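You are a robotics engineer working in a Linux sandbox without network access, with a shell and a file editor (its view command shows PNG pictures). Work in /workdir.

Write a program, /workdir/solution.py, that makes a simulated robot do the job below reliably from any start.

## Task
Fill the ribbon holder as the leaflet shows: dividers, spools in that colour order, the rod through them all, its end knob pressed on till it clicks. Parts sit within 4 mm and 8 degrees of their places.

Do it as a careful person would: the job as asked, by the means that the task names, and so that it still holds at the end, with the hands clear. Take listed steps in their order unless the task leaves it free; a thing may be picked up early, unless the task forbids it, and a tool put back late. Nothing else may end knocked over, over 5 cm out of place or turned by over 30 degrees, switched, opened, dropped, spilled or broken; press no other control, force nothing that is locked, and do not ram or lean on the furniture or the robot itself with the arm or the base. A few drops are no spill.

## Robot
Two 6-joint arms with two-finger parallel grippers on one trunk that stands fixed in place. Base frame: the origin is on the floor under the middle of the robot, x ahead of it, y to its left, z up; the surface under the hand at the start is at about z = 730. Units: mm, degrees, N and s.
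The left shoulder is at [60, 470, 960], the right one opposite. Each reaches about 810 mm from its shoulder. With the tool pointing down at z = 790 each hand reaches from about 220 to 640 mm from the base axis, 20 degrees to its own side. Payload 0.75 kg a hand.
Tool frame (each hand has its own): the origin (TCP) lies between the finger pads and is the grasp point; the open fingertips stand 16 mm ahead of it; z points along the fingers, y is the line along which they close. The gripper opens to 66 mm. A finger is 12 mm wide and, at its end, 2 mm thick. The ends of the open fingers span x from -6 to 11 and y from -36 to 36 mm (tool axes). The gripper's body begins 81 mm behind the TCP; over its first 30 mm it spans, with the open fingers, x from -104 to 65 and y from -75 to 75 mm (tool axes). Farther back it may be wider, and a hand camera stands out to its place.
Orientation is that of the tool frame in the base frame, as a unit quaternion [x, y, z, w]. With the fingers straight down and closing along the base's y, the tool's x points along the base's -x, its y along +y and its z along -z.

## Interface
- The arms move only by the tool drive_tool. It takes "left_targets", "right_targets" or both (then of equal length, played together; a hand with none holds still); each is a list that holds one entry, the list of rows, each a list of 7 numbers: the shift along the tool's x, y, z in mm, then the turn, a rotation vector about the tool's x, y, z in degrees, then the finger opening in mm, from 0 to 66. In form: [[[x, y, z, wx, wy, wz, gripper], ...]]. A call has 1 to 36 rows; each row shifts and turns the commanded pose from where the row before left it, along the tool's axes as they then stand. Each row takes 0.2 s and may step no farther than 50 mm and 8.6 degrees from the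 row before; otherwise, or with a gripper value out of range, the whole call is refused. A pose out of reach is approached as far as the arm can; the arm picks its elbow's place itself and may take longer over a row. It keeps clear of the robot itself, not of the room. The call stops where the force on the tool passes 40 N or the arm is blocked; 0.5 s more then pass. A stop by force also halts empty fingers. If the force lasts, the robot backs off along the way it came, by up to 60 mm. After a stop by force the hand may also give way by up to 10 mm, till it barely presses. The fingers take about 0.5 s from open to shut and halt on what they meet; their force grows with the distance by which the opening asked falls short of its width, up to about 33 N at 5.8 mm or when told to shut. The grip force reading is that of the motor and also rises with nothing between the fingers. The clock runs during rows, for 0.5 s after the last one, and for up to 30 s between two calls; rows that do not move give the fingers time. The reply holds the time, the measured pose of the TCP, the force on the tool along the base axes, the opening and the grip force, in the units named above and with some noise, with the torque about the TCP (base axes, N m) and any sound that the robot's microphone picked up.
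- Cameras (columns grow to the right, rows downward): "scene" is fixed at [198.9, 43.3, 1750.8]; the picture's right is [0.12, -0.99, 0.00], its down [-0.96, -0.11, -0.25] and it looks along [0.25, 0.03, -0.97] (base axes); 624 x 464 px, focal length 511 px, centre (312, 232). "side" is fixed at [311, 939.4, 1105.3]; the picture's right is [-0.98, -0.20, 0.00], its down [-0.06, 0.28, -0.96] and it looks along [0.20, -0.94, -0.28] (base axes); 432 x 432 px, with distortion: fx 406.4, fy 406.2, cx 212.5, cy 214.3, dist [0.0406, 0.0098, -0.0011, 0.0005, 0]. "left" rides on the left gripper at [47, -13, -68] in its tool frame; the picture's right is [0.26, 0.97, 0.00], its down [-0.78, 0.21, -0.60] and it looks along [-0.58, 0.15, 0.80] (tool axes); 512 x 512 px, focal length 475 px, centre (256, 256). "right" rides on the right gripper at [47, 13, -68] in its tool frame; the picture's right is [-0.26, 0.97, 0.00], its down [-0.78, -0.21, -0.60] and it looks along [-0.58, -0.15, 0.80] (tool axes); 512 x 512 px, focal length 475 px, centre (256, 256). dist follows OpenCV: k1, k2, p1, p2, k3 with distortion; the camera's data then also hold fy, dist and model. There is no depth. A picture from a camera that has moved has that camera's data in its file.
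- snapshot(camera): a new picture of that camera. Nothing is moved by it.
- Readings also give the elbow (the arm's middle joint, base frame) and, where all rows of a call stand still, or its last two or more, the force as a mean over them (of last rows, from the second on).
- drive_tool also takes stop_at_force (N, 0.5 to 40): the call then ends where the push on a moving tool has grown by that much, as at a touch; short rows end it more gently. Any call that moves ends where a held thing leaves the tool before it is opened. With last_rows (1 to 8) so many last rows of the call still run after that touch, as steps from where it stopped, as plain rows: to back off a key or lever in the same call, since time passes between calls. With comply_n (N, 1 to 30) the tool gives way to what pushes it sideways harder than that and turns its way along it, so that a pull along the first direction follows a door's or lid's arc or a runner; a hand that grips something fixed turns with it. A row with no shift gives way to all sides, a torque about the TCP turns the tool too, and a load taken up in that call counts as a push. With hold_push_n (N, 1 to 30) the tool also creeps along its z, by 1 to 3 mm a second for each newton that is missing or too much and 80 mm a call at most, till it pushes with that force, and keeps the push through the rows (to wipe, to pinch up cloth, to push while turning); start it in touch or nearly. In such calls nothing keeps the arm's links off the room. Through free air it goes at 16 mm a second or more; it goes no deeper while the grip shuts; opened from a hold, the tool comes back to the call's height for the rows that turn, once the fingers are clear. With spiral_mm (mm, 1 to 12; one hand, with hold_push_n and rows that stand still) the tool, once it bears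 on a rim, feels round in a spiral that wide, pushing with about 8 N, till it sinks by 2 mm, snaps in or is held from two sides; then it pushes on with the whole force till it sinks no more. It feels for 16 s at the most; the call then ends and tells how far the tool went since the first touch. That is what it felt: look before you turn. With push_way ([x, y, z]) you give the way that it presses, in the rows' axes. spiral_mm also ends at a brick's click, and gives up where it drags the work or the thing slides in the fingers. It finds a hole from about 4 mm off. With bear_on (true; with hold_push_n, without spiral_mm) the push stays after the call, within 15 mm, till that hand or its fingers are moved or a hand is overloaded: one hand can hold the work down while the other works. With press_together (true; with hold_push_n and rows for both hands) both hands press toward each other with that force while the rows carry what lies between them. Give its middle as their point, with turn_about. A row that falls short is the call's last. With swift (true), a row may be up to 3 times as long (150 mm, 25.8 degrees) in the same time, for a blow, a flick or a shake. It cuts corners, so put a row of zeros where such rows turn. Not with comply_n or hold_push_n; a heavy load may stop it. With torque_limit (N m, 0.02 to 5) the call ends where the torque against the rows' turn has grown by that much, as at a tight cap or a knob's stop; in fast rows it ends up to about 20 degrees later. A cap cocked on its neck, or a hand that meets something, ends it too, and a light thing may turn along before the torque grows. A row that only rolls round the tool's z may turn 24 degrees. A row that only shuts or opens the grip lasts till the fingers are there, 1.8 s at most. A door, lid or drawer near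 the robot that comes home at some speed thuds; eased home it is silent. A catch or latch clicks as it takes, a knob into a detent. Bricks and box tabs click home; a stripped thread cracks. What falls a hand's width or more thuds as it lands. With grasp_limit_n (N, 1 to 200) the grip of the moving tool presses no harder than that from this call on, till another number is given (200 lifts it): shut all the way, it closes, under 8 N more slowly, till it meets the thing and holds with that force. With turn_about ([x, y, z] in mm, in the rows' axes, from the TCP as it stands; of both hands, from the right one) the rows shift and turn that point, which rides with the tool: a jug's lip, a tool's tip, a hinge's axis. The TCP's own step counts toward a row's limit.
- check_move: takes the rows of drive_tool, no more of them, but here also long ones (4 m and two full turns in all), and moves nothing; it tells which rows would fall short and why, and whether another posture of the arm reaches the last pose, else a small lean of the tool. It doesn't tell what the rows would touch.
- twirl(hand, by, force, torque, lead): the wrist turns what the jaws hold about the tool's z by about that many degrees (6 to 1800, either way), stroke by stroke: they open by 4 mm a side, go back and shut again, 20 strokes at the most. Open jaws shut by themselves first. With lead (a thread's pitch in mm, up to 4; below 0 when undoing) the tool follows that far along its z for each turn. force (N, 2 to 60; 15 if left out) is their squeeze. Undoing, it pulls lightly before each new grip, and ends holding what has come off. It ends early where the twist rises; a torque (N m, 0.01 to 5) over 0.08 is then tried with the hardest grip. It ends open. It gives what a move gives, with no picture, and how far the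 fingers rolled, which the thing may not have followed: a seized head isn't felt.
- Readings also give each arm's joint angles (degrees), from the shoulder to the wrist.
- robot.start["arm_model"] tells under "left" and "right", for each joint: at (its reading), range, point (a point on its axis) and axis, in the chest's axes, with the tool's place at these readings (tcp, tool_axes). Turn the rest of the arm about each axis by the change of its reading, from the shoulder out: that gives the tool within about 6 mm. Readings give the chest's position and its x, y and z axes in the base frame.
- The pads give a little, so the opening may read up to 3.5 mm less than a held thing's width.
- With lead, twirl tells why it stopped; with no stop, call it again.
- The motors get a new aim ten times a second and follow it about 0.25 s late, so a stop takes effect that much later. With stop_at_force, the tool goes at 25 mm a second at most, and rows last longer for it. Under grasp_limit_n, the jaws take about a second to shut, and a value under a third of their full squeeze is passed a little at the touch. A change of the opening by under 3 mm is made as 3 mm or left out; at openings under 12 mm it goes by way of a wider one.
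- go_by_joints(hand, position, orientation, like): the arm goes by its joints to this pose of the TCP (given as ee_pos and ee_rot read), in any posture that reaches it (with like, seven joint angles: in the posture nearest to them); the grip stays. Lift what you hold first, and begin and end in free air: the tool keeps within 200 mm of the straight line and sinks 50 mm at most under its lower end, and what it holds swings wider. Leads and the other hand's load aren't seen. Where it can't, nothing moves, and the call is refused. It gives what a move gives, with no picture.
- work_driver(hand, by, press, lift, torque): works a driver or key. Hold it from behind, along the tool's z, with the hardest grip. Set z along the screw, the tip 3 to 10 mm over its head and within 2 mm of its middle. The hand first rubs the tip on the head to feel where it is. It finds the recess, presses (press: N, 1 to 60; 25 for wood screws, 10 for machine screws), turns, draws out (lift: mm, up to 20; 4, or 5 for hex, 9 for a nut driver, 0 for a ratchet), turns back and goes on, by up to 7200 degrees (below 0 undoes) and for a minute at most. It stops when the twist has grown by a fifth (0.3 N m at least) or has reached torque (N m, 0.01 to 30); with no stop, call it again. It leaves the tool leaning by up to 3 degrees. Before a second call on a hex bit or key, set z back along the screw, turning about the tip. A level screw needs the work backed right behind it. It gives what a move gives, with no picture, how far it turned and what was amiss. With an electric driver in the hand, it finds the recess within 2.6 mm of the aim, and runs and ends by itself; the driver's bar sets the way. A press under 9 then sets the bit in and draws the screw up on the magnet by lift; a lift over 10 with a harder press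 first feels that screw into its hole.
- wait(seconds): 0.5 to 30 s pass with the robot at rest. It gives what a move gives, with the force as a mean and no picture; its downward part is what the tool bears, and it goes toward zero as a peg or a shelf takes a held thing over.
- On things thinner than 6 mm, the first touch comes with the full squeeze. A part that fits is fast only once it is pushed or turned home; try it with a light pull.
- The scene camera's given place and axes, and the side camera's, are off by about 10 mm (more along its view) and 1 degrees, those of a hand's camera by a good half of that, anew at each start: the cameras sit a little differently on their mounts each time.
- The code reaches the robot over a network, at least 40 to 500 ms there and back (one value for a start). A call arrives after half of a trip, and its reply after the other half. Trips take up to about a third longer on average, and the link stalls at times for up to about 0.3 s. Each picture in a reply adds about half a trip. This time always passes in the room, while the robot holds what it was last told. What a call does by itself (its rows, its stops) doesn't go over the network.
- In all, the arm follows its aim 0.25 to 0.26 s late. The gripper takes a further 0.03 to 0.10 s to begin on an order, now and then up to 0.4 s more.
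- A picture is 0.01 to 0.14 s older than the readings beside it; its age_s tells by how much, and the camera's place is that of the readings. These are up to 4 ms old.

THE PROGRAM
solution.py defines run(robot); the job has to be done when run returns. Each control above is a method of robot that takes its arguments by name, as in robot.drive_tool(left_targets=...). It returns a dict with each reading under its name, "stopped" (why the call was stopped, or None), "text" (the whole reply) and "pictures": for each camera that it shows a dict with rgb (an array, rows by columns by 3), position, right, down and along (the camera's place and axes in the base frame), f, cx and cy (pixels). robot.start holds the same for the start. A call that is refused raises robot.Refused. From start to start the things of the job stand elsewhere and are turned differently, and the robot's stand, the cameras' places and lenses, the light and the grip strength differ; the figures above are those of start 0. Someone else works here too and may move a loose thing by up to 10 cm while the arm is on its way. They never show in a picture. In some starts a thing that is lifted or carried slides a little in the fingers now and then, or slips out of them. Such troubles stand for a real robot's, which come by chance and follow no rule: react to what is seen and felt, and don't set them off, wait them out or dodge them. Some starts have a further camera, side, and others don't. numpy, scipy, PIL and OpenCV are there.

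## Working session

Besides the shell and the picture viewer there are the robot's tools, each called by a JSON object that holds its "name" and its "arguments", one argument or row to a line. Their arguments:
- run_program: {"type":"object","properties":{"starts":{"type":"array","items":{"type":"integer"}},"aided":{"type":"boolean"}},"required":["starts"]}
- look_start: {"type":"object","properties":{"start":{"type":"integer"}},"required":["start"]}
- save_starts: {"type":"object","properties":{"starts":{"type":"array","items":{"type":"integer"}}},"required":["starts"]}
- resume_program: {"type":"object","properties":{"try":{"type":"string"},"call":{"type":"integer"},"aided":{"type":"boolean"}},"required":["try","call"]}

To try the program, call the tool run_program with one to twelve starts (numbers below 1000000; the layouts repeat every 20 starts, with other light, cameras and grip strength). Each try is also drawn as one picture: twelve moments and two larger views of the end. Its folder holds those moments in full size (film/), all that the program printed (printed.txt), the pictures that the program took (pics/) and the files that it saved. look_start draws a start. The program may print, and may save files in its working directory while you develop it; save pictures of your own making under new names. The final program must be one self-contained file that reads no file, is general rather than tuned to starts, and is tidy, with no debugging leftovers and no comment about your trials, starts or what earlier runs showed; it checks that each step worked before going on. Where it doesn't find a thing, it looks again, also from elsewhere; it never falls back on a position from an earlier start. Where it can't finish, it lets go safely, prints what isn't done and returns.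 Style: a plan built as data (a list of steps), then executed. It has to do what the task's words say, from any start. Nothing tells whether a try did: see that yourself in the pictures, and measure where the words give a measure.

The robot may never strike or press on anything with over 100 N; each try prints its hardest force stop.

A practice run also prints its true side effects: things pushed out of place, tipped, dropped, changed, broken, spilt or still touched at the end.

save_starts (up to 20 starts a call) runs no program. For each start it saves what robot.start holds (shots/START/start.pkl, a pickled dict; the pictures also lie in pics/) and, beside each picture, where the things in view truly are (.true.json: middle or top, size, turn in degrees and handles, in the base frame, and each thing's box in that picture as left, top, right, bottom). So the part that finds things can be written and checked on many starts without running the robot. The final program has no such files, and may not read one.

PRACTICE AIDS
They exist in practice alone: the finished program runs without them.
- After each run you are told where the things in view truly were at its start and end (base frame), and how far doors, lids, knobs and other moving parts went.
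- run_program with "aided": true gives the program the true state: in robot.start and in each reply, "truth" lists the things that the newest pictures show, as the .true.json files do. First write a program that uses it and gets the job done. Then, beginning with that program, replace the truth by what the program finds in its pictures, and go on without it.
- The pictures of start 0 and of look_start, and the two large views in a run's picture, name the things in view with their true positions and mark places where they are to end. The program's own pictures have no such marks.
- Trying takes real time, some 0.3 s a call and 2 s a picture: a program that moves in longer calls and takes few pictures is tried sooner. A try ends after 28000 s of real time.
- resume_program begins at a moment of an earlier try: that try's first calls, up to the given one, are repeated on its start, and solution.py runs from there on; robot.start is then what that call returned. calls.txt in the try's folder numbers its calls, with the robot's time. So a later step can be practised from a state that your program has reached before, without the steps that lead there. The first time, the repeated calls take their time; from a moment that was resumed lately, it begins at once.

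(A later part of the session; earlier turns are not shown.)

View /workdir/tmp/m0.png

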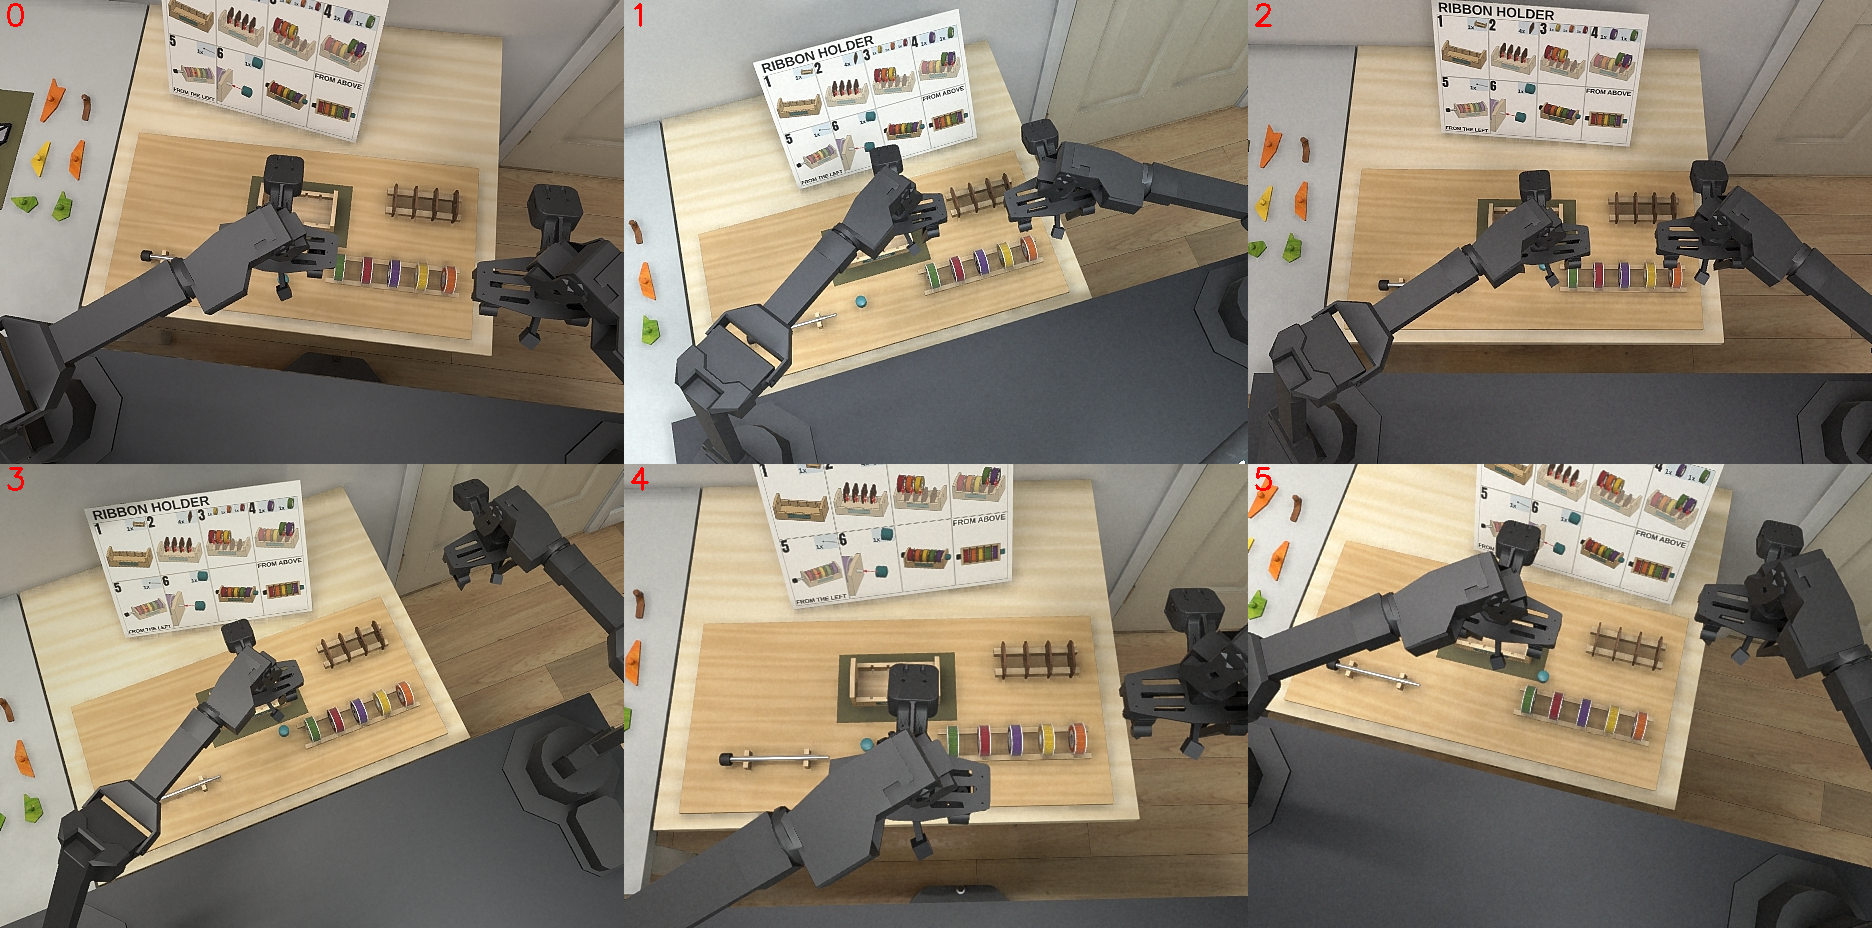

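View /workdir/tmp/m1.png

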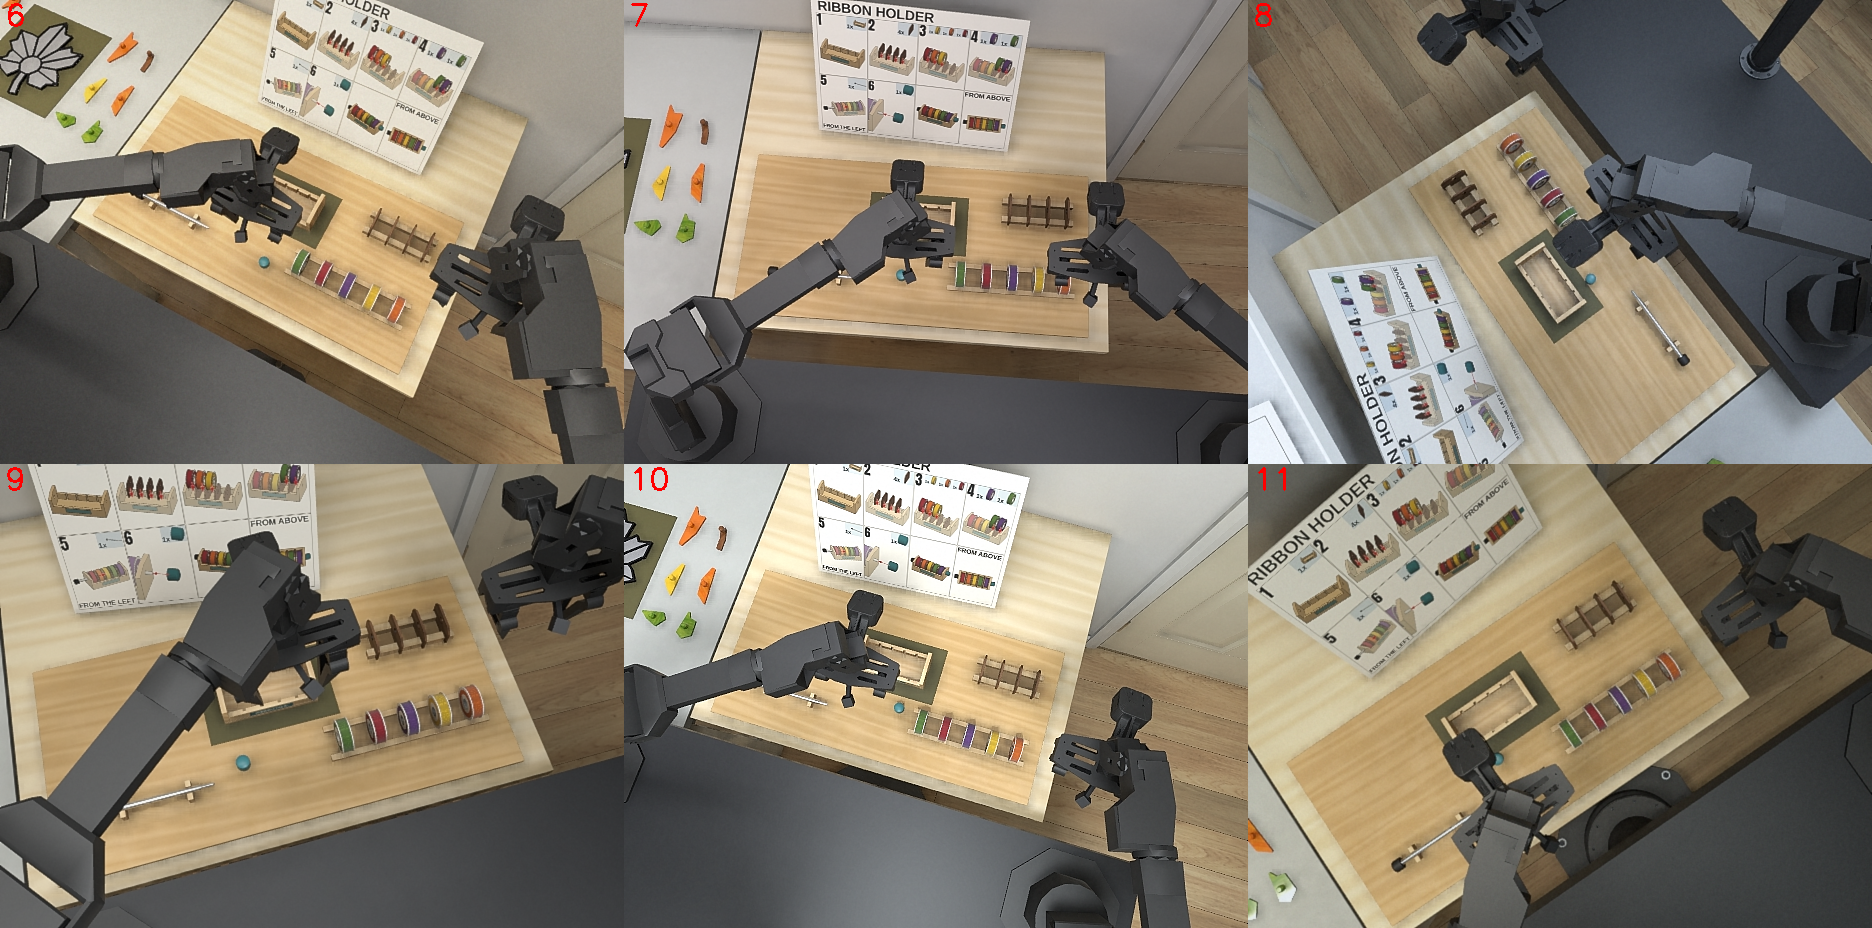

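View /workdir/tmp/m2.png

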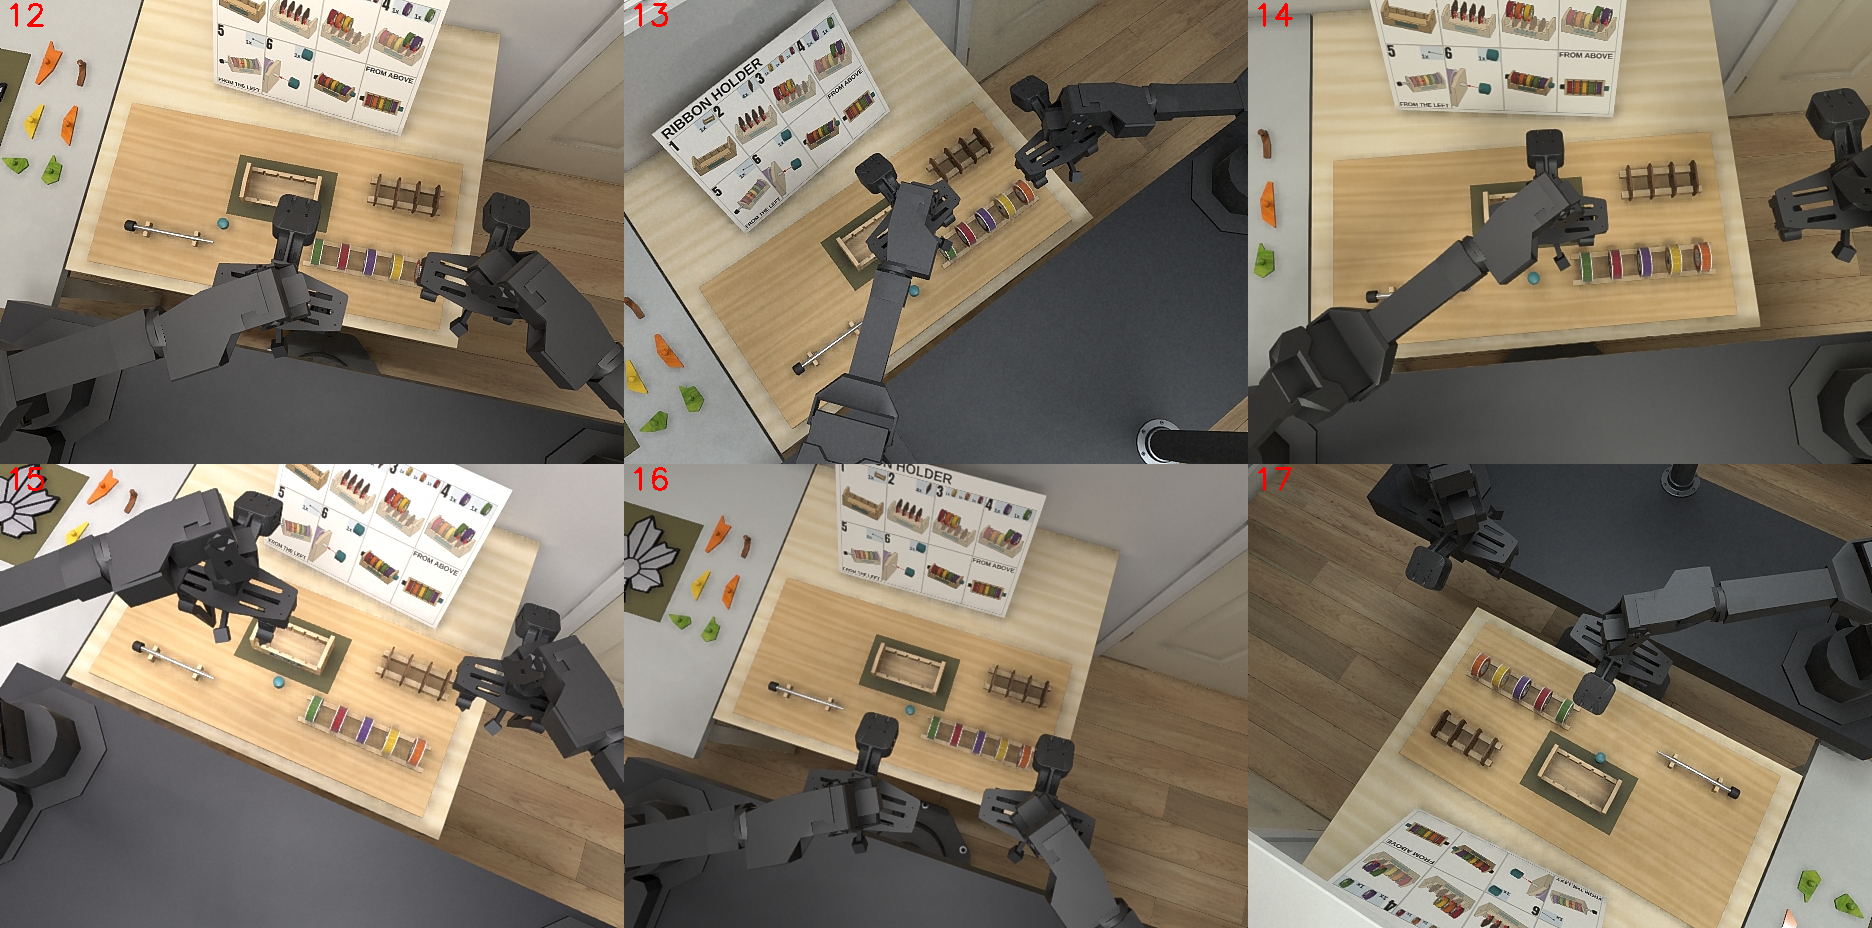

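{"name": "look_start", "arguments": {
  "start": 4
}}

```text
clock: 0.0
left_ee_pos: [276.0, 86.1, 1068.2]
left_ee_rot: [0.002, 1.0, 0.007, -0.003]
left_ft_force: [0.7, -0.9, 0.1]
left_torque: [0.02, 0.03, 0.0]
left_opening: 66.0
left_grip_force: 0.2
left_joint angles: [60.7, 17.3, 0.0, 65.1, 0.0, 98.4, 60.4]
left_elbow: [132.2, 342.1, 1229.2]
right_ee_pos: [360.3, -210.5, 1049.2]
right_ee_rot: [-0.002, 1.0, -0.005, -0.006]
right_ft_force: [-0.3, -0.4, 0.7]
right_torque: [-0.02, 0.01, 0.02]
right_opening: 66.0
right_grip_force: 0.0
right_joint angles: [40.8, 7.9, 0.0, 82.1, 0.0, 91.0, 40.5]
right_elbow: [136.0, -405.0, 1248.9]
chest position: [0.0, 0.1, 960.0]
chest axes: [[1.0, 0.0, 0.0], [0.0, 1.0, 0.0], [0.0, 0.0, 1.0]]
pictures: runs/002_start4/pics/000_scene.png, runs/002_start4/pics/000_right.png, runs/002_start4/pics/000_left.png, runs/002_start4/pics/000_side.png
```

```bash
cd /workdir; cat > tmp/a.py <<'E'
import pickle,cv2,numpy as np,json
ims=[]
for i in [3,6,10,14]:
    s=pickle.load(open(f'shots/{i}/start.pkl','rb'))
    ims.append(s['pictures']['left']['rgb'][::-1,::-1,::-1])
cv2.imwrite('tmp/a.png',np.vstack([np.hstack(ims[:2]),np.hstack(ims[2:])]))
E
python3 tmp/a.py; ls runs runs/*
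```

```text
runs:
002_start4

runs/002_start4:
pics
```

View /workdir/tmp/a.png

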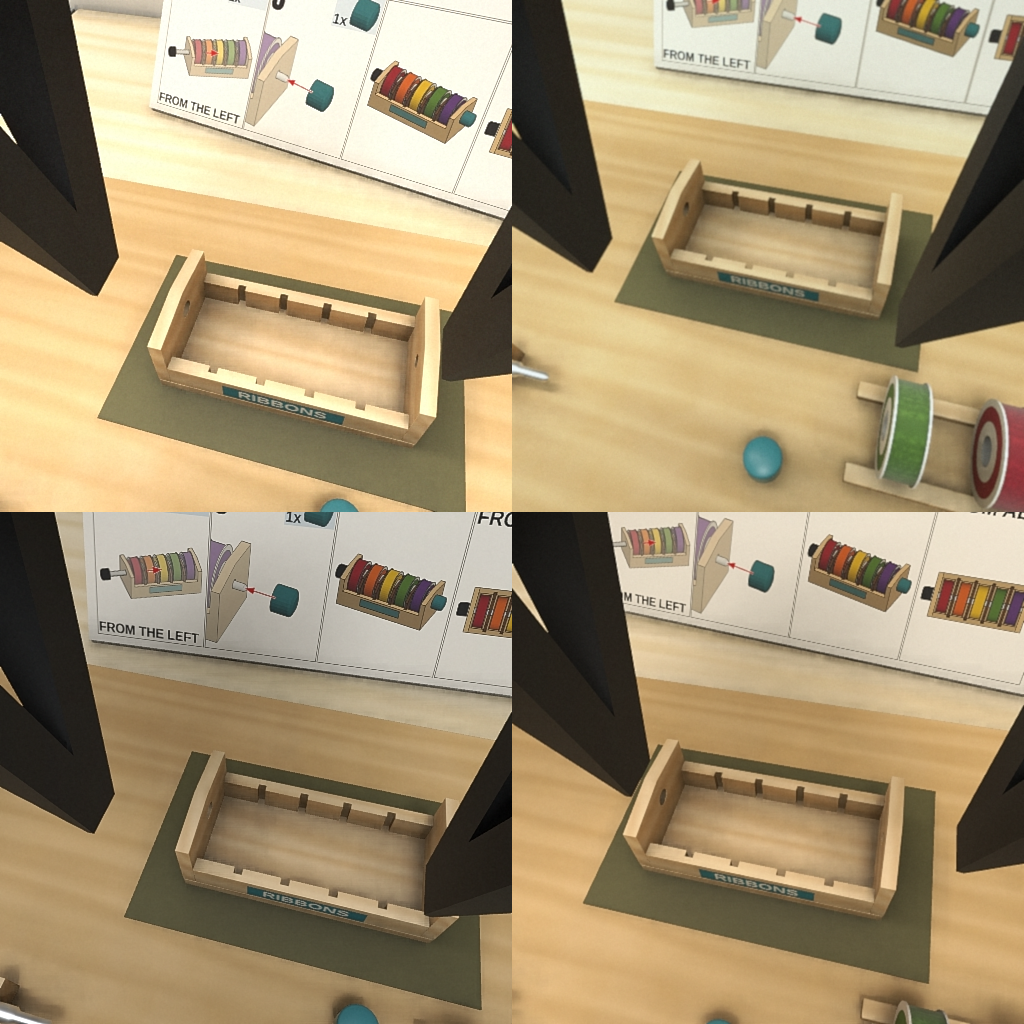

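```bash
cd /workdir; mkdir -p dev; cat > dev/base0.py <<'E'
import numpy as np, time, pickle
from scipy.spatial.transform import Rotation as Rot
DOWN=np.array([[-1.,0,0],[0,1,0],[0,0,-1]])
def rv(*v): return Rot.from_rotvec(np.array(v,float),degrees=True).as_matrix()
class Arm:
    def __init__(s,robot,side):
        s.robot=robot;s.side=side;s.r=robot.start
        s.p,s.R=s.read();s.g=66
    def read(s):
        return np.array(s.r[s.side+'_ee_pos'],float),Rot.from_quat(s.r[s.side+'_ee_rot']).as_matrix()
    def rows(s,p,R,g,step=30,turn=8,hold=0):
        d=np.array(p,float)-s.p;w=Rot.from_matrix(s.R.T@R).as_rotvec(degrees=True)
        n=max(1,int(np.ceil(max(np.linalg.norm(d)/step,np.linalg.norm(w)/turn))))
        rows=[];Rk=s.R
        for k in range(n):
            rows.append([*map(float,Rk.T@d/n),*map(float,w/n),float(g)]);Rk=Rk@rv(*(w/n))
        return rows+[[0,0,0,0,0,0,float(g)]]*hold
    def go(s,p,R=None,g=None,step=30,turn=8,hold=0,quiet=False,**kw):
        R=s.R if R is None else R;g=s.g if g is None else g
        rows=s.rows(p,R,g,step,turn,hold)
        for i in range(0,len(rows),36):
            s.r=s.robot.drive_tool(**{s.side+'_targets':[rows[i:i+36]]},**kw)
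        s.p=np.array(p,float);s.R=R;s.g=g
        pm,Rm=s.read()
        if not quiet: print(s.side,'t',s.r['clock'],'cmd',np.round(s.p,1),'err',np.round(pm-s.p,1),np.round(Rot.from_matrix(Rm@R.T).as_rotvec(degrees=True),1),'F',s.r[s.side+'_ft_force'],'g',s.r[s.side+'_opening'],s.r['stopped'],list(s.r.get('pictures',{})))
        return s.r
E
cat > dev/e1.py <<'E'
def run(robot):
    print([a for a in dir(robot) if not a.startswith('_')])
    L=Arm(robot,'left');Rr=Arm(robot,'right')
    r=L.go([400,122,950],DOWN);print(r['text']);print(r.keys())
    def snap(a):
        r=robot.snapshot(camera=a.side);return r
    r=snap(L);print(r['text'])
    L.go([450,122,960],rv(0,-25,0)@DOWN);snap(L)
    for p,R in [([470,122,860],DOWN),([480,122,830],rv(0,20,0)@DOWN),([490,122,830],rv(0,0,90)@DOWN),([490,122,830],rv(0,0,-80)@DOWN),([490,200,820],rv(0,0,-90)@rv(0,-15,0)@DOWN),
                ([360,324,850],rv(0,0,-90)@DOWN),([360,324,830],DOWN),([360,260,790],DOWN),([346,133,790],DOWN),([400,300,1000],DOWN)]:
        L.go(p,R);snap(L)
    for p,R in [([400,-128,950],DOWN),([530,-128,830],DOWN),([530,-170,810],rv(0,0,80)@DOWN),([530,-190,800],rv(0,0,90)@rv(0,-15,0)@DOWN),([380,-181,820],rv(0,0,90)@rv(0,-15,0)@DOWN),([380,-77,830],DOWN),([480,50,830],rv(0,0,90)@rv(0,-15,0)@DOWN),([400,-200,1000],DOWN)]:
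        Rr.go(p,R);snap(Rr)
    robot.snapshot(camera='scene')
E
cat dev/base0.py dev/e1.py > solution.py
```

```text
(no output)
```

{"name": "run_program", "arguments": {
  "starts": [0],
  "aided": true
}}

```text
start 0: the program ran to its end; ended at 44 s after 41 calls; force stops 1, the hardest at 40 N; side effects: none; picture: runs/003_start0/film.png
truly, at the start (base frame, mm): ribbon spool middle [380.0, -25.0, 765.0], turned 0.0 degrees; ribbon spool middle [380.0, -181.0, 765.0], turned 0.0 degrees; ribbon spool middle [380.0, -129.0, 765.0], turned 0.0 degrees; ribbon spool middle [380.0, 27.0, 765.0], turned 0.0 degrees; ribbon spool middle [380.0, -77.0, 765.0], turned 0.0 degrees; divider middle [530.0, -68.0, 759.0], turned -90.0 degrees; divider middle [530.0, -108.0, 759.0], turned -90.0 degrees; divider middle [530.0, -148.0, 759.0], turned -90.0 degrees; divider middle [530.0, -188.0, 759.0], turned -90.0 degrees; spool rod middle [360.0, 324.0, 757.0], turned -179.0 degrees; end knob middle [346.0, 133.0, 748.0], turned 7.0 degrees; ribbon work board middle [450.0, 122.0, 744.0], turned -90.0 degrees; ribbon holder middle [490.0, 122.0, 767.0], turned -90.0 degrees
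truly, at the end (base frame, mm): ribbon spool middle [381.0, -25.0, 766.0], turned 179.0 degrees; ribbon spool middle [379.0, -187.0, 765.0], turned 180.0 degrees; ribbon spool middle [380.0, -129.0, 766.0], turned 0.0 degrees; ribbon spool middle [380.0, 27.0, 765.0], turned 0.0 degrees; ribbon spool middle [380.0, -77.0, 766.0], turned 0.0 degrees; divider middle [530.0, -68.0, 759.0], turned -90.0 degrees; divider middle [530.0, -108.0, 759.0], turned -90.0 degrees; divider middle [530.0, -148.0, 759.0], turned -90.0 degrees; divider middle [476.0, -188.0, 759.0], turned -90.0 degrees; spool rod middle [360.0, 324.0, 757.0], turned -179.0 degrees; end knob middle [346.0, 133.0, 748.0], turned 7.0 degrees; ribbon work board middle [450.0, 122.0, 744.0], turned -90.0 degrees; ribbon holder middle [490.0, 122.0, 767.0], turned -90.0 degrees; ribbon holder leaflet middle [784.0, 212.0, 863.0], turned -100.0 degrees; leaf pane middle [552.0, 596.0, 739.0], turned 144.0 degrees
rip_force', 'left_joint angles', 'left_elbow', 'right_ee_pos', 'right_ee_rot', 'right_ft_force', 'right_torque', 'right_opening', 'right_grip_force', 'right_joint angles', 'right_elbow', "left joints allow a turn about the tool's z of", 'chest position', 'chest axes', 'truth', 'pictures'])
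taken
left t 2.9 cmd [450. 122. 960.] err [ 1.4  0.7 -9. ] [0.6 1.2 0.1] F [7.3, -8.1, 1.0] g 66.1 None []
left t 4.4 cmd [470. 122. 860.] err [-1.7 -0.3  1.6] [ 0.  -0.1  0.2] F [-6.8, 6.8, -0.1] g 66.1 None []
left t 5.6 cmd [480. 122. 830.] err [ 0.  -1.5  0.7] [ 0.  -0.2  0.1] F [-8.8, 6.6, 1.4] g 66.1 None []
left t 8.7 cmd [490. 122. 830.] err [ -1.4   1.7 -13.7] [0.6 1.3 0.2] F [11.2, -8.7, -2.3] g 66.1 None []
left t 13.8 cmd [490. 122. 830.] err [-1.1  1.  -7.2] [0.4 1.  0.6] F [5.2, -2.8, -1.4] g 66.1 None []
left t 15.1 cmd [490. 200. 820.] err [ 0.6 -0.9 -9.1] [0.4 1.2 0.2] F [8.3, -4.0, -3.1] g 66.1 None []
left t 17.2 cmd [360. 324. 850.] err [ 0.4 -5.1 -2.6] [-0.4  0.2 -0.1] F [5.9, -2.8, -2.1] g 66.1 None []
left t 20.4 cmd [360. 324. 830.] err [ 0.2 -2.9  2.6] [-0.6 -0.2 -0.1] F [-1.1, -0.6, 1.3] g 66.1 None []
left t 21.7 cmd [360. 260. 790.] err [-0.7  0.1  4.3] [-0.2  0.2  0.1] F [-4.4, 2.5, 1.9] g 66.1 None []
left t 23.3 cmd [346. 133. 790.] err [ 2.  -1.6  2.3] [-0.2 -0.2  0. ] F [-3.2, 5.2, 0.8] g 66.1 None []
left t 26.0 cmd [ 400.  300. 1000.] err [-3.7 -0.7 -8.1] [0.2 1.  0.1] F [0.5, -0.7, -3.4] g 66.1 None []
right t 28.1 cmd [ 400. -128.  950.] err [-2.1 -1.2  1. ] [-0.3  0.5 -0.2] F [-5.9, -5.6, -1.0] g 66.1 None []
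right t 30.0 cmd [ 530. -128.  830.] err [ 0.6 -0.8 -1.7] [-0.1  0.3 -0.3] F [-11.9, -8.1, 0.0] g 66.1 None []
right t 32.9 cmd [ 530. -170.  810.] err [ -2.4   2.3 -12.8] [-0.5  1.5 -0.4] F [10.6, 6.9, -2.5] g 66.1 None []
right t 34.2 cmd [ 530. -190.  800.] err [ -1.4  -0.1 -12.3] [-0.4  1.2 -0.2] F [12.4, 5.1, -2.8] g 66.1 None []
right t 36.1 cmd [ 380. -181.  820.] err [-0.4 -0.1 -7. ] [-0.4  0.8  0.3] F [6.4, 4.5, -2.9] g 66.1 None []
right t 39.2 cmd [380. -77. 830.] err [ 0.1 -2.4  1.3] [-0.1  0.2  0.2] F [-6.5, -6.6, -0.3] g 66.1 None []
right t 42.1 cmd [480.  50. 830.] err [-11.1 -16.2  56.6] [  2.1  -1.  -15.4] F [-19.7, -22.5, 12.1] g 66.1 None []
right t 43.3 cmd [ 400. -200. 1000.] err [  38.4  192.9 -227.1] [ 7.  -1.2 65.7] F [-8.2, -9.7, 1.3] g 66.1 stopped in row 3 (right hand): the force on the tool passed its limit at 40 N (the readings are from after the stop); the commanded pose is now the measured one []
```

```bash
cd /workdir; head -40 runs/003_start0/printed.txt | cut -c1-900; ls runs/003_start0 runs/003_start0/pics; head -8 runs/003_start0/calls.txt | cut -c1-300; tail -8 runs/003_start0/calls.txt | cut -c1-300
```

```text
['Refused', 'start']
left t 1.4 cmd [400. 122. 950.] err [-0.8  2.   1.1] [0.3 0.3 0.1] F [-5.2, 4.5, -1.4] g 66.1 None []
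clock: 1.4
left_ee_pos: [399.2, 124.0, 951.1]
left_ee_rot: [-0.001, 1.0, 0.003, -0.003]
left_ft_force: [-5.2, 4.5, -1.4]
left_torque: [0.18, 0.11, 0.03]
left_opening: 66.1
left_grip_force: 0.1
left_joint angles: [45.5, 27.2, 0.0, 72.2, 0.1, 81.2, 45.5]
left_elbow: [192.8, 334.0, 1200.2]
right_ee_pos: [297.7, -190.3, 1085.8]
right_ee_rot: [-0.002, 1.0, -0.007, -0.005]
right_ft_force: [-1.8, -2.5, -2.3]
right_torque: [0.18, -0.11, -0.02]
right_opening: 66.1
right_grip_force: 0.1
right_joint angles: [49.6, 2.4, 0.0, 82.3, 0.0, 96.4, 49.4]
right_elbow: [107.1, -415.0, 1257.1]
left joints allow a turn about the tool's z of: [220.0, -130.0]
chest position: [0.1, 0.1, 960.1]
chest axes: [[1.0, 0.0, 0.0], [0.0, 1.0, 0.0], [0.0, 0.0, 1.0]]
dict_keys(['stopped', 'text', 'clock', 'left_ee_pos', 'left_ee_rot', 'left_ft_force', 'left_torque', 'left_opening', 'left_grip_force', 'left_joint angles', 'left_elbow', 'right_ee_pos', 'right_ee_rot', 'right_ft_force', 'right_torque', 'right_opening', 'right_grip_force', 'right_joint angles', 'right_elbow', "left joints allow a turn about the tool's z of", 'chest position', 'chest axes', 'truth', 'pictures'])
taken
left t 2.9 cmd [450. 122. 960.] err [ 1.4  0.7 -9. ] [0.6 1.2 0.1] F [7.3, -8.1, 1.0] g 66.1 None []
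left t 4.4 cmd [470. 122. 860.] err [-1.7 -0.3  1.6] [ 0.  -0.1  0.2] F [-6.8, 6.8, -0.1] g 66.1 None []
left t 5.6 cmd [480. 122. 830.] err [ 0.  -1.5  0.7] [ 0.  -0.2  0.1] F [-8.8, 6.6, 1.4] g 66.1 None []
left t 8.7 cmd [490. 122. 830.] err [ -1.4   1.7 -13.7] [0.6 1.3 0.2] F [11.2, -8.7, -2.3] g 66.1 None []
left t 13.8 cmd [490. 122. 830.] err [-1.1  1.  -7.2] [0.4 1.  0.6] F [5.2, -2.8, -1.4] g 66.1 None []
left t 15.1 cmd [490. 200. 820.] err [ 0.6 -0.9 -9.1] [0.4 1.2 0.2] F [8.3, -4.0, -3.1] g 66.1 None []
left t 17.2 cmd [360. 324. 850.] err [ 0.4 -5.1 -2.6] [-0.4  0.2 -0.1] F [5.9, -2.8, -2.1] g 66.1 None []
left t 20.4 cmd [360. 324. 830.] err [ 0.2 -2.9  2.6] [-0.6 -0.2 -0.1] F [-1.1, -0.6, 1.3] g 66.1 None []
left t 21.7 cmd [360. 260. 790.] err [-0.7  0.1  4.3] [-0.2  0.2  0.1] F [-4.4, 2.5, 1.9] g 66.1 None []
left t 23.3 cmd [346. 133. 790.] err [ 2.  -1.6  2.3] [-0.2 -0.2  0. ] F [-3.2, 5.2, 0.8] g 66.1 None []
left t 26.0 cmd [ 400.  300. 1000.] err [-3.7 -0.7 -8.1] [0.2 1.  0.1] F [0.5, -0.7, -3.4] g 66.1 None []
right t 28.1 cmd [ 400. -128.  950.] err [-2.1 -1.2  1. ] [-0.3  0.5 -0.2] F [-5.9, -5.6, -1.0] g 66.1 None []
right t 30.0 cmd [ 530. -128.  830.] err [ 0.6 -0.8 -1.7] [-0.1  0.3 -0.3] F [-11.9, -8.1, 0.0] g 66.1 None []
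right t 32.9 cmd [ 530. -170.  810.] err [ -2.4   2.3 -12.8] [-0.5  1.5 -0.4] F [10.6, 6.9, -2.5] g 66.1 None []
right t 34.2 cmd [ 530. -190.  800.] err [ -1.4  -0.1 -12.3] [-0.4  1.2 -0.2] F [12.4, 5.1, -2.8] g 66.1 None []
right t 36.1 cmd [ 380. -181.  820.] err [-0.4 -0.1 -7. ] [-0.4  0.8  0.3] F [6.4, 4.5, -2.9] g 66.1 None []
runs/003_start0:
calls.txt
film
film.png
pics
printed.txt
solution.py

runs/003_start0/pics:
000_left.json
000_left.png
000_right.json
000_right.png
000_scene.json
000_scene.png
000_side.json
000_side.png
002_left.json
002_left.png
004_left.json
004_left.png
006_left.json
006_left.png
009_left.json
009_left.png
011_left.json
011_left.png
014_left.json
014_left.png
016_left.json
016_left.png
018_left.json
018_left.png
021_left.json
021_left.png
023_left.json
023_left.png
025_left.json
025_left.png
028_left.json
028_left.png
030_right.json
030_right.png
032_right.json
032_right.png
035_right.json
035_right.png
037_right.json
037_right.png
039_right.json
039_right.png
042_right.json
042_right.png
044_right.json
044_right.png
046_right.json
046_right.png
047_scene.json
047_scene.png
1 1.4 s drive_tool
2 1.4 s snapshot
3 2.9 s drive_tool
4 2.9 s snapshot
5 4.4 s drive_tool
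6 4.4 s snapshot
7 5.6 s drive_tool
8 5.7 s snapshot
34 36.2 s snapshot
35 39.2 s drive_tool
36 39.2 s snapshot
37 42.1 s drive_tool
38 42.1 s snapshot
39 43.3 s drive_tool
40 43.4 s snapshot
41 43.5 s snapshot
```

View /workdir/runs/003_start0/film.png

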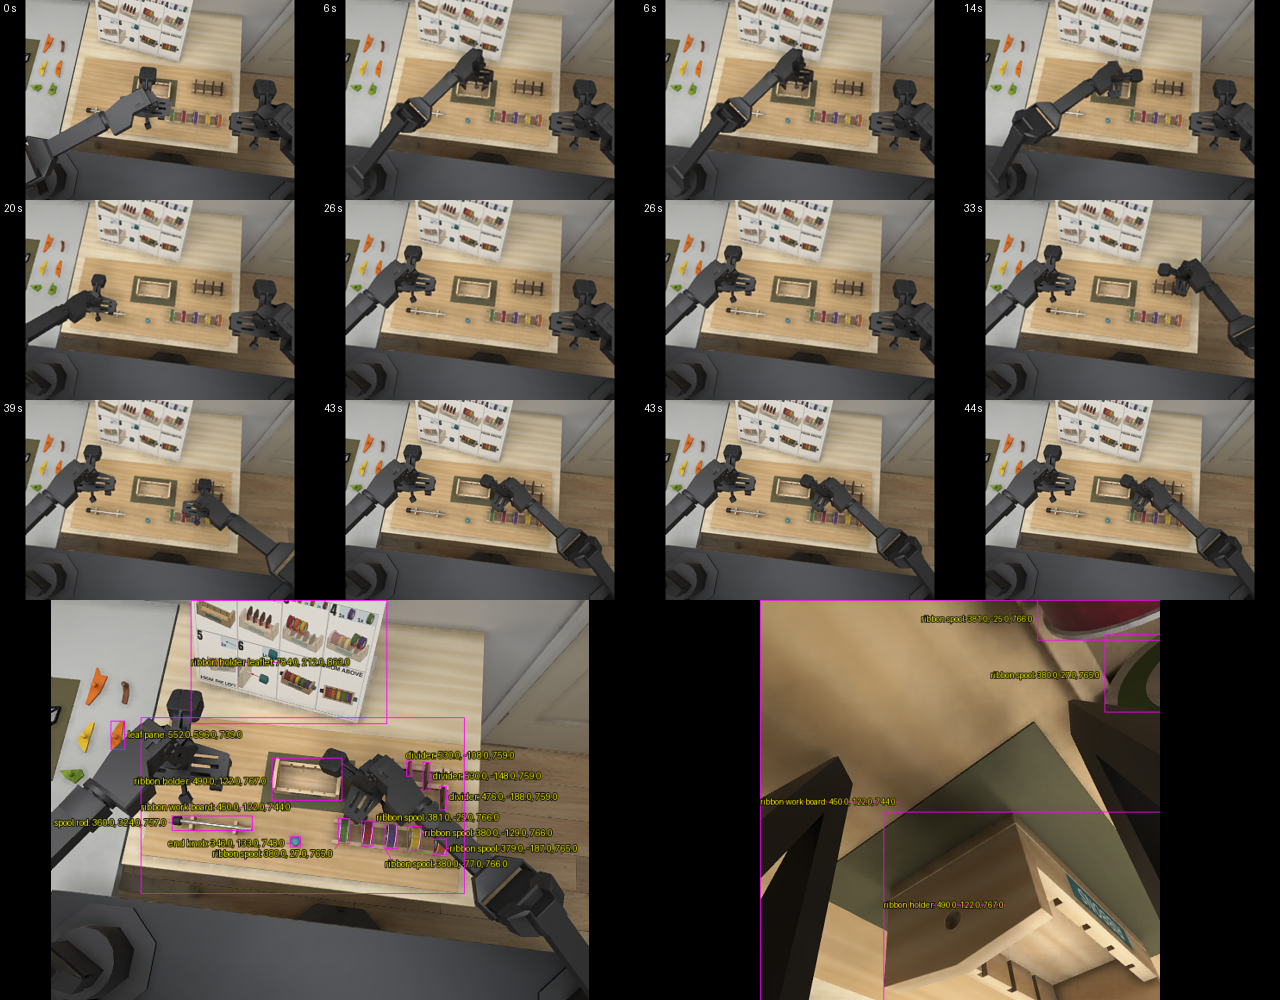

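```bash
cd /workdir; cat > dev/mont.py <<'E'
import sys,cv2,numpy as np,glob,os
# usage: mont.py out cols scale files...
out=sys.argv[1];cols=int(sys.argv[2]);sc=float(sys.argv[3]);ims=[]
for f in sys.argv[4:]:
    im=cv2.imread(f)
    if ('left' in f or 'right' in f): im=im[::-1,::-1].copy()
    im=cv2.resize(im,None,fx=sc,fy=sc,interpolation=cv2.INTER_AREA if sc<1 else cv2.INTER_CUBIC)
    cv2.putText(im,os.path.basename(f)[:-4],(3,14),0,.5,(0,0,255),1);ims.append(im)
H=max(i.shape[0] for i in ims);W=max(i.shape[1] for i in ims)
ims=[cv2.copyMakeBorder(i,0,H-i.shape[0],0,W-i.shape[1],0) for i in ims]
while len(ims)%cols: ims.append(np.zeros_like(ims[0]))
cv2.imwrite(out,np.vstack([np.hstack(ims[i:i+cols]) for i in range(0,len(ims),cols)]))
E
P=runs/003_start0/pics; python3 dev/mont.py tmp/a.png 3 1 $P/{004,006,009,011,014,016}_left.png;  python3 dev/mont.py tmp/b.png 3 1 $P/{018,021,023,025}_left.png $P/{032,035}_right.png; python3 dev/mont.py tmp/c.png 3 1 $P/{037,039,042}_right.png
```

```text
(no output)
```

View /workdir/tmp/a.png

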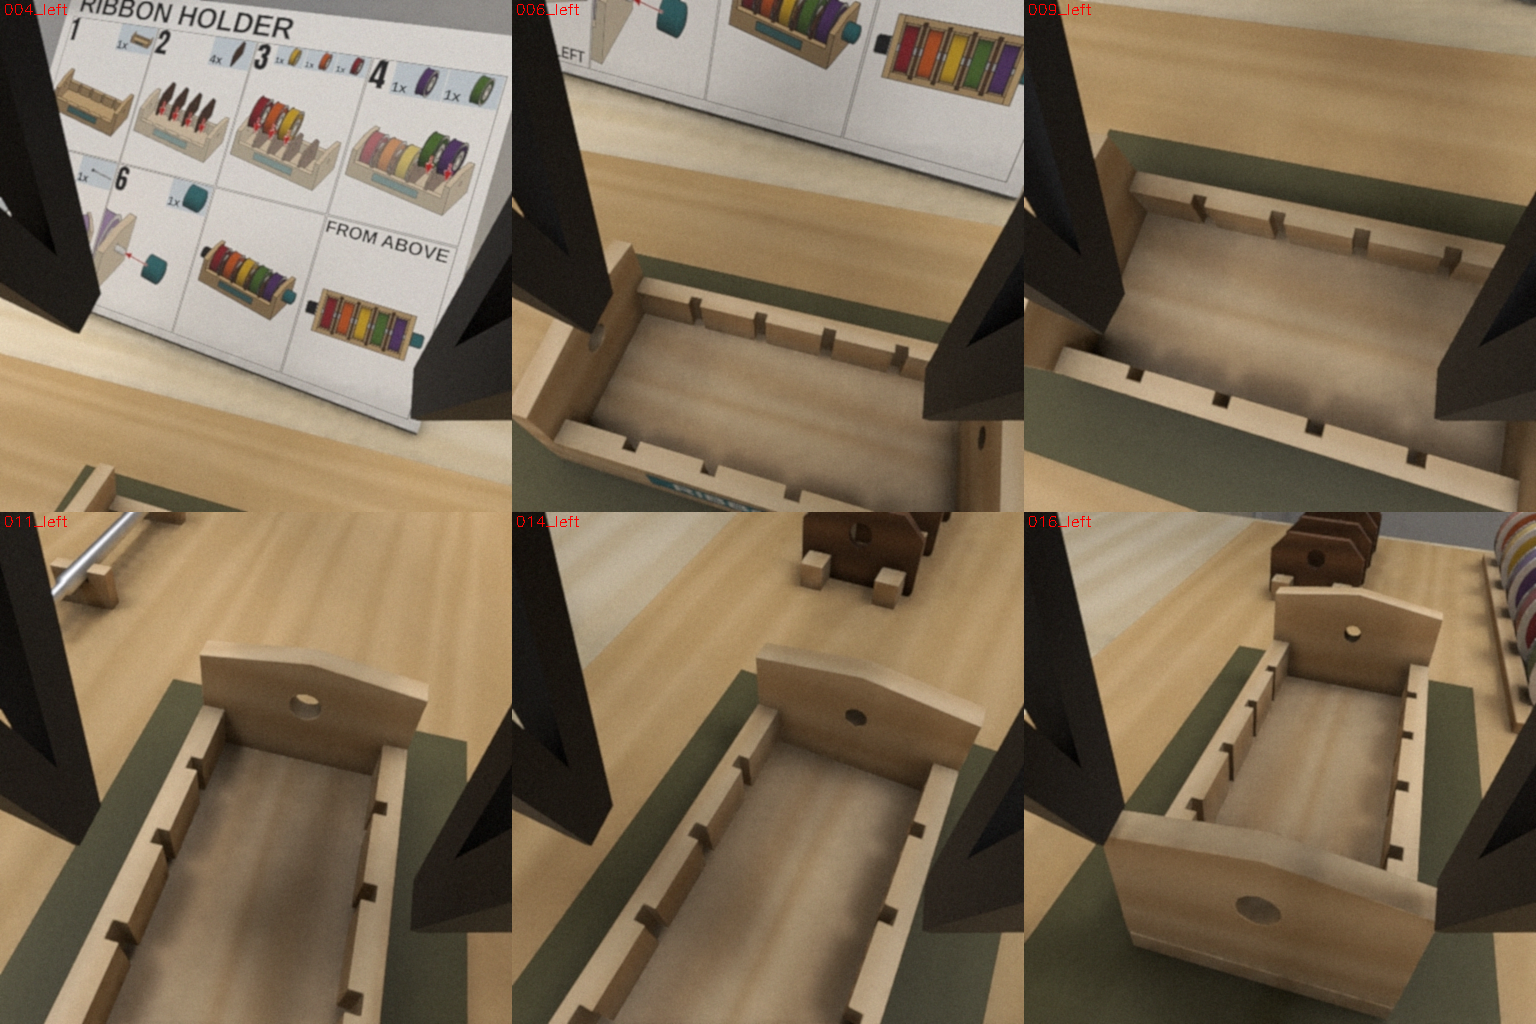

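View /workdir/tmp/b.png

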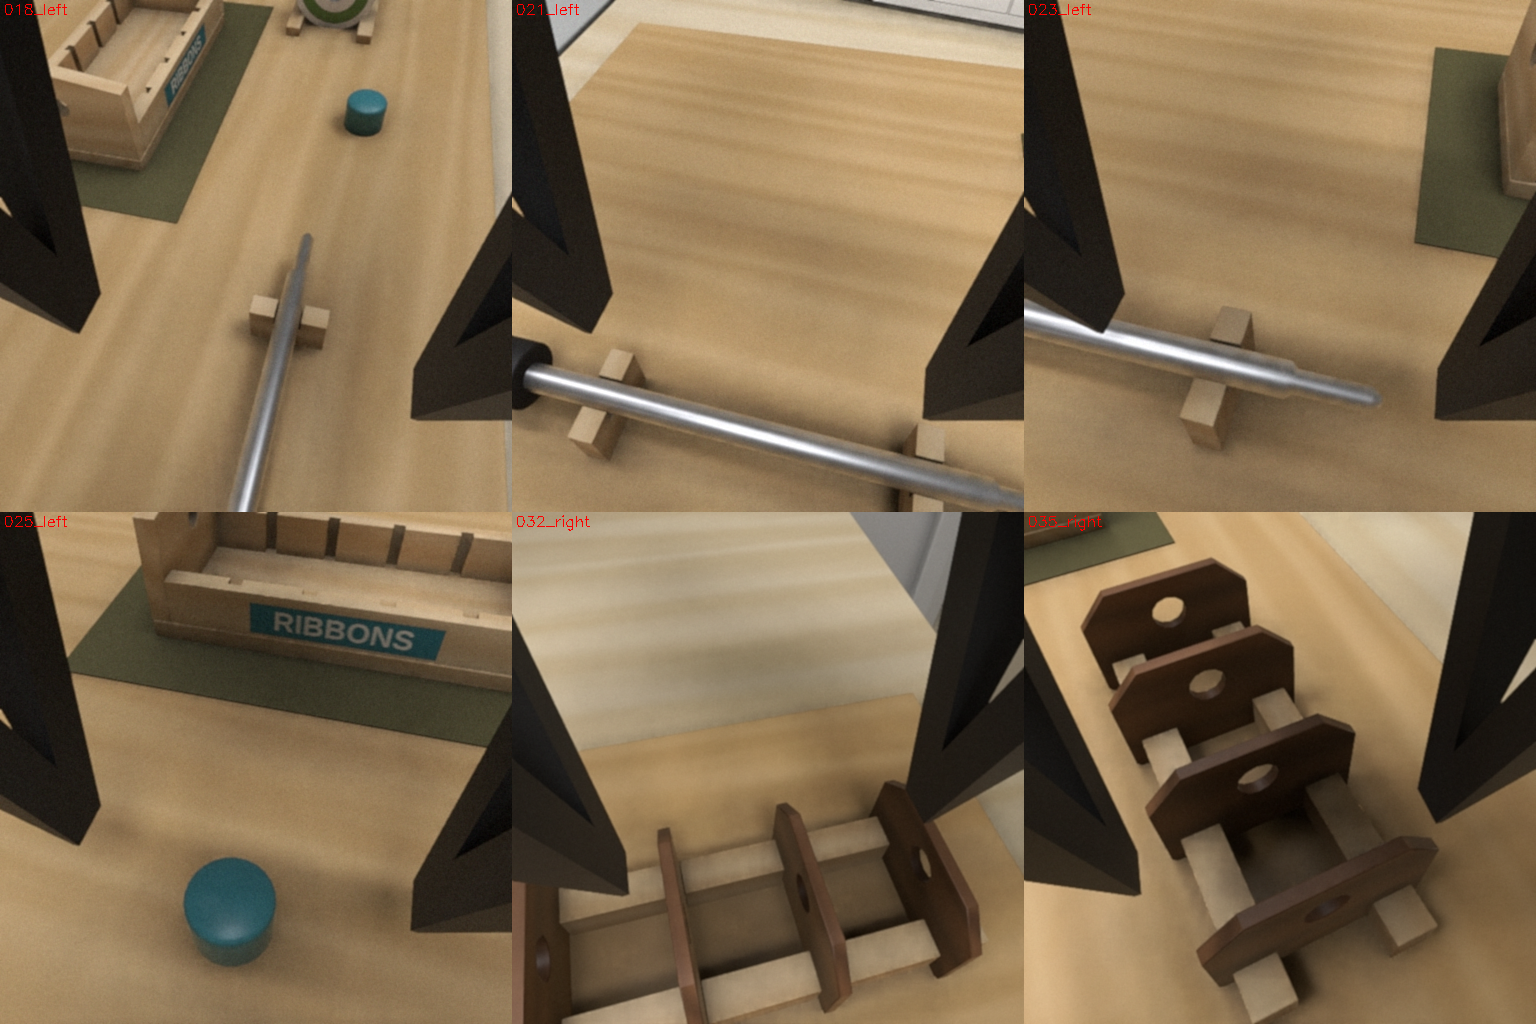

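View /workdir/tmp/c.png

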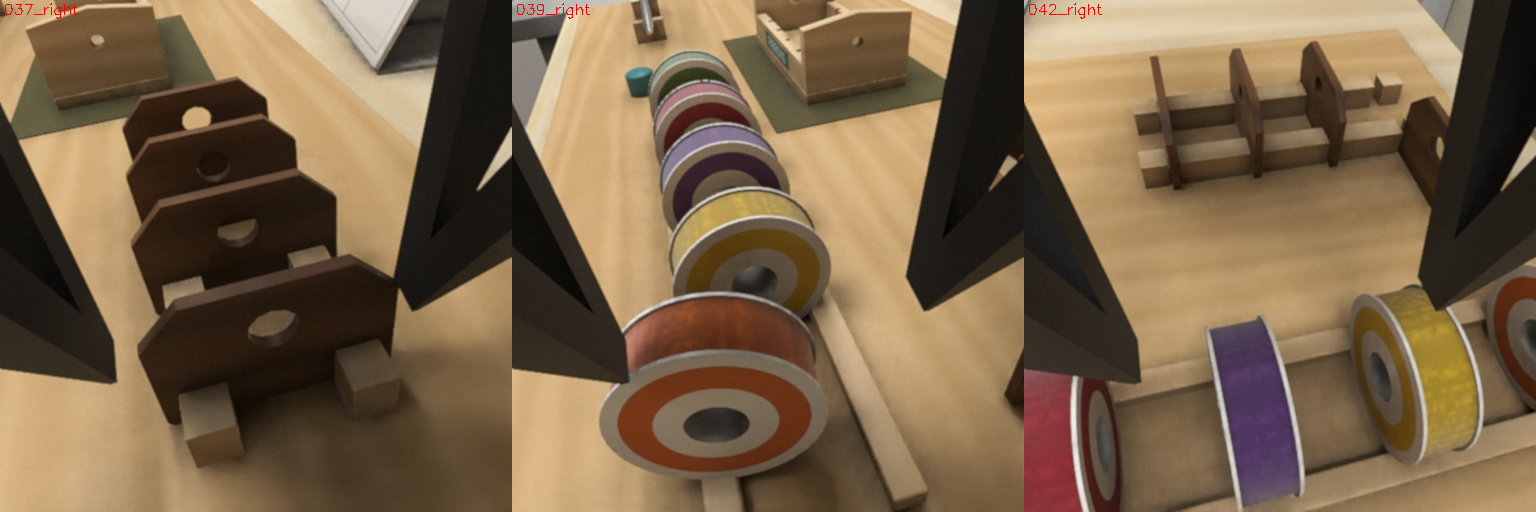

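```bash
cd /workdir; cat > dev/zoom.py <<'E'
import sys,cv2,numpy as np
# usage: zoom.py out scale  file x0 y0 x1 y1 ... (upright coordinates for hand cameras)
out=sys.argv[1];sc=float(sys.argv[2]);a=sys.argv[3:];ims=[]
for i in range(0,len(a),5):
    im=cv2.imread(a[i]);x0,y0,x1,y1=map(int,a[i+1:i+5])
    if 'left' in a[i] or 'right' in a[i]: im=im[::-1,::-1]
    im=im[y0:y1,x0:x1]
    im=(255*(im/255.)**0.7).astype(np.uint8)
    im=cv2.resize(im,None,fx=sc,fy=sc,interpolation=cv2.INTER_CUBIC)
    for x in range(-(-x0//20)*20,x1,20):
        cv2.line(im,(int((x-x0+.5)*sc),0),(int((x-x0+.5)*sc),6),(0,0,255));cv2.putText(im,str(x),(int((x-x0)*sc)-10,17),0,.35,(0,0,255))
    for y in range(-(-y0//20)*20,y1,20):
        cv2.line(im,(0,int((y-y0+.5)*sc)),(6,int((y-y0+.5)*sc)),(0,0,255));cv2.putText(im,str(y),(7,int((y-y0)*sc)+4),0,.35,(0,0,255))
    ims.append(im)
H=max(i.shape[0] for i in ims)
cv2.imwrite(out,np.hstack([cv2.copyMakeBorder(i,0,H-i.shape[0],0,4,0) for i in ims]))
E
P=runs/003_start0/pics; python3 dev/zoom.py tmp/a.png 3 $P/011_left.png 150 120 450 400 $P/032_right.png 240 250 480 512
```

```text
(no output)
```

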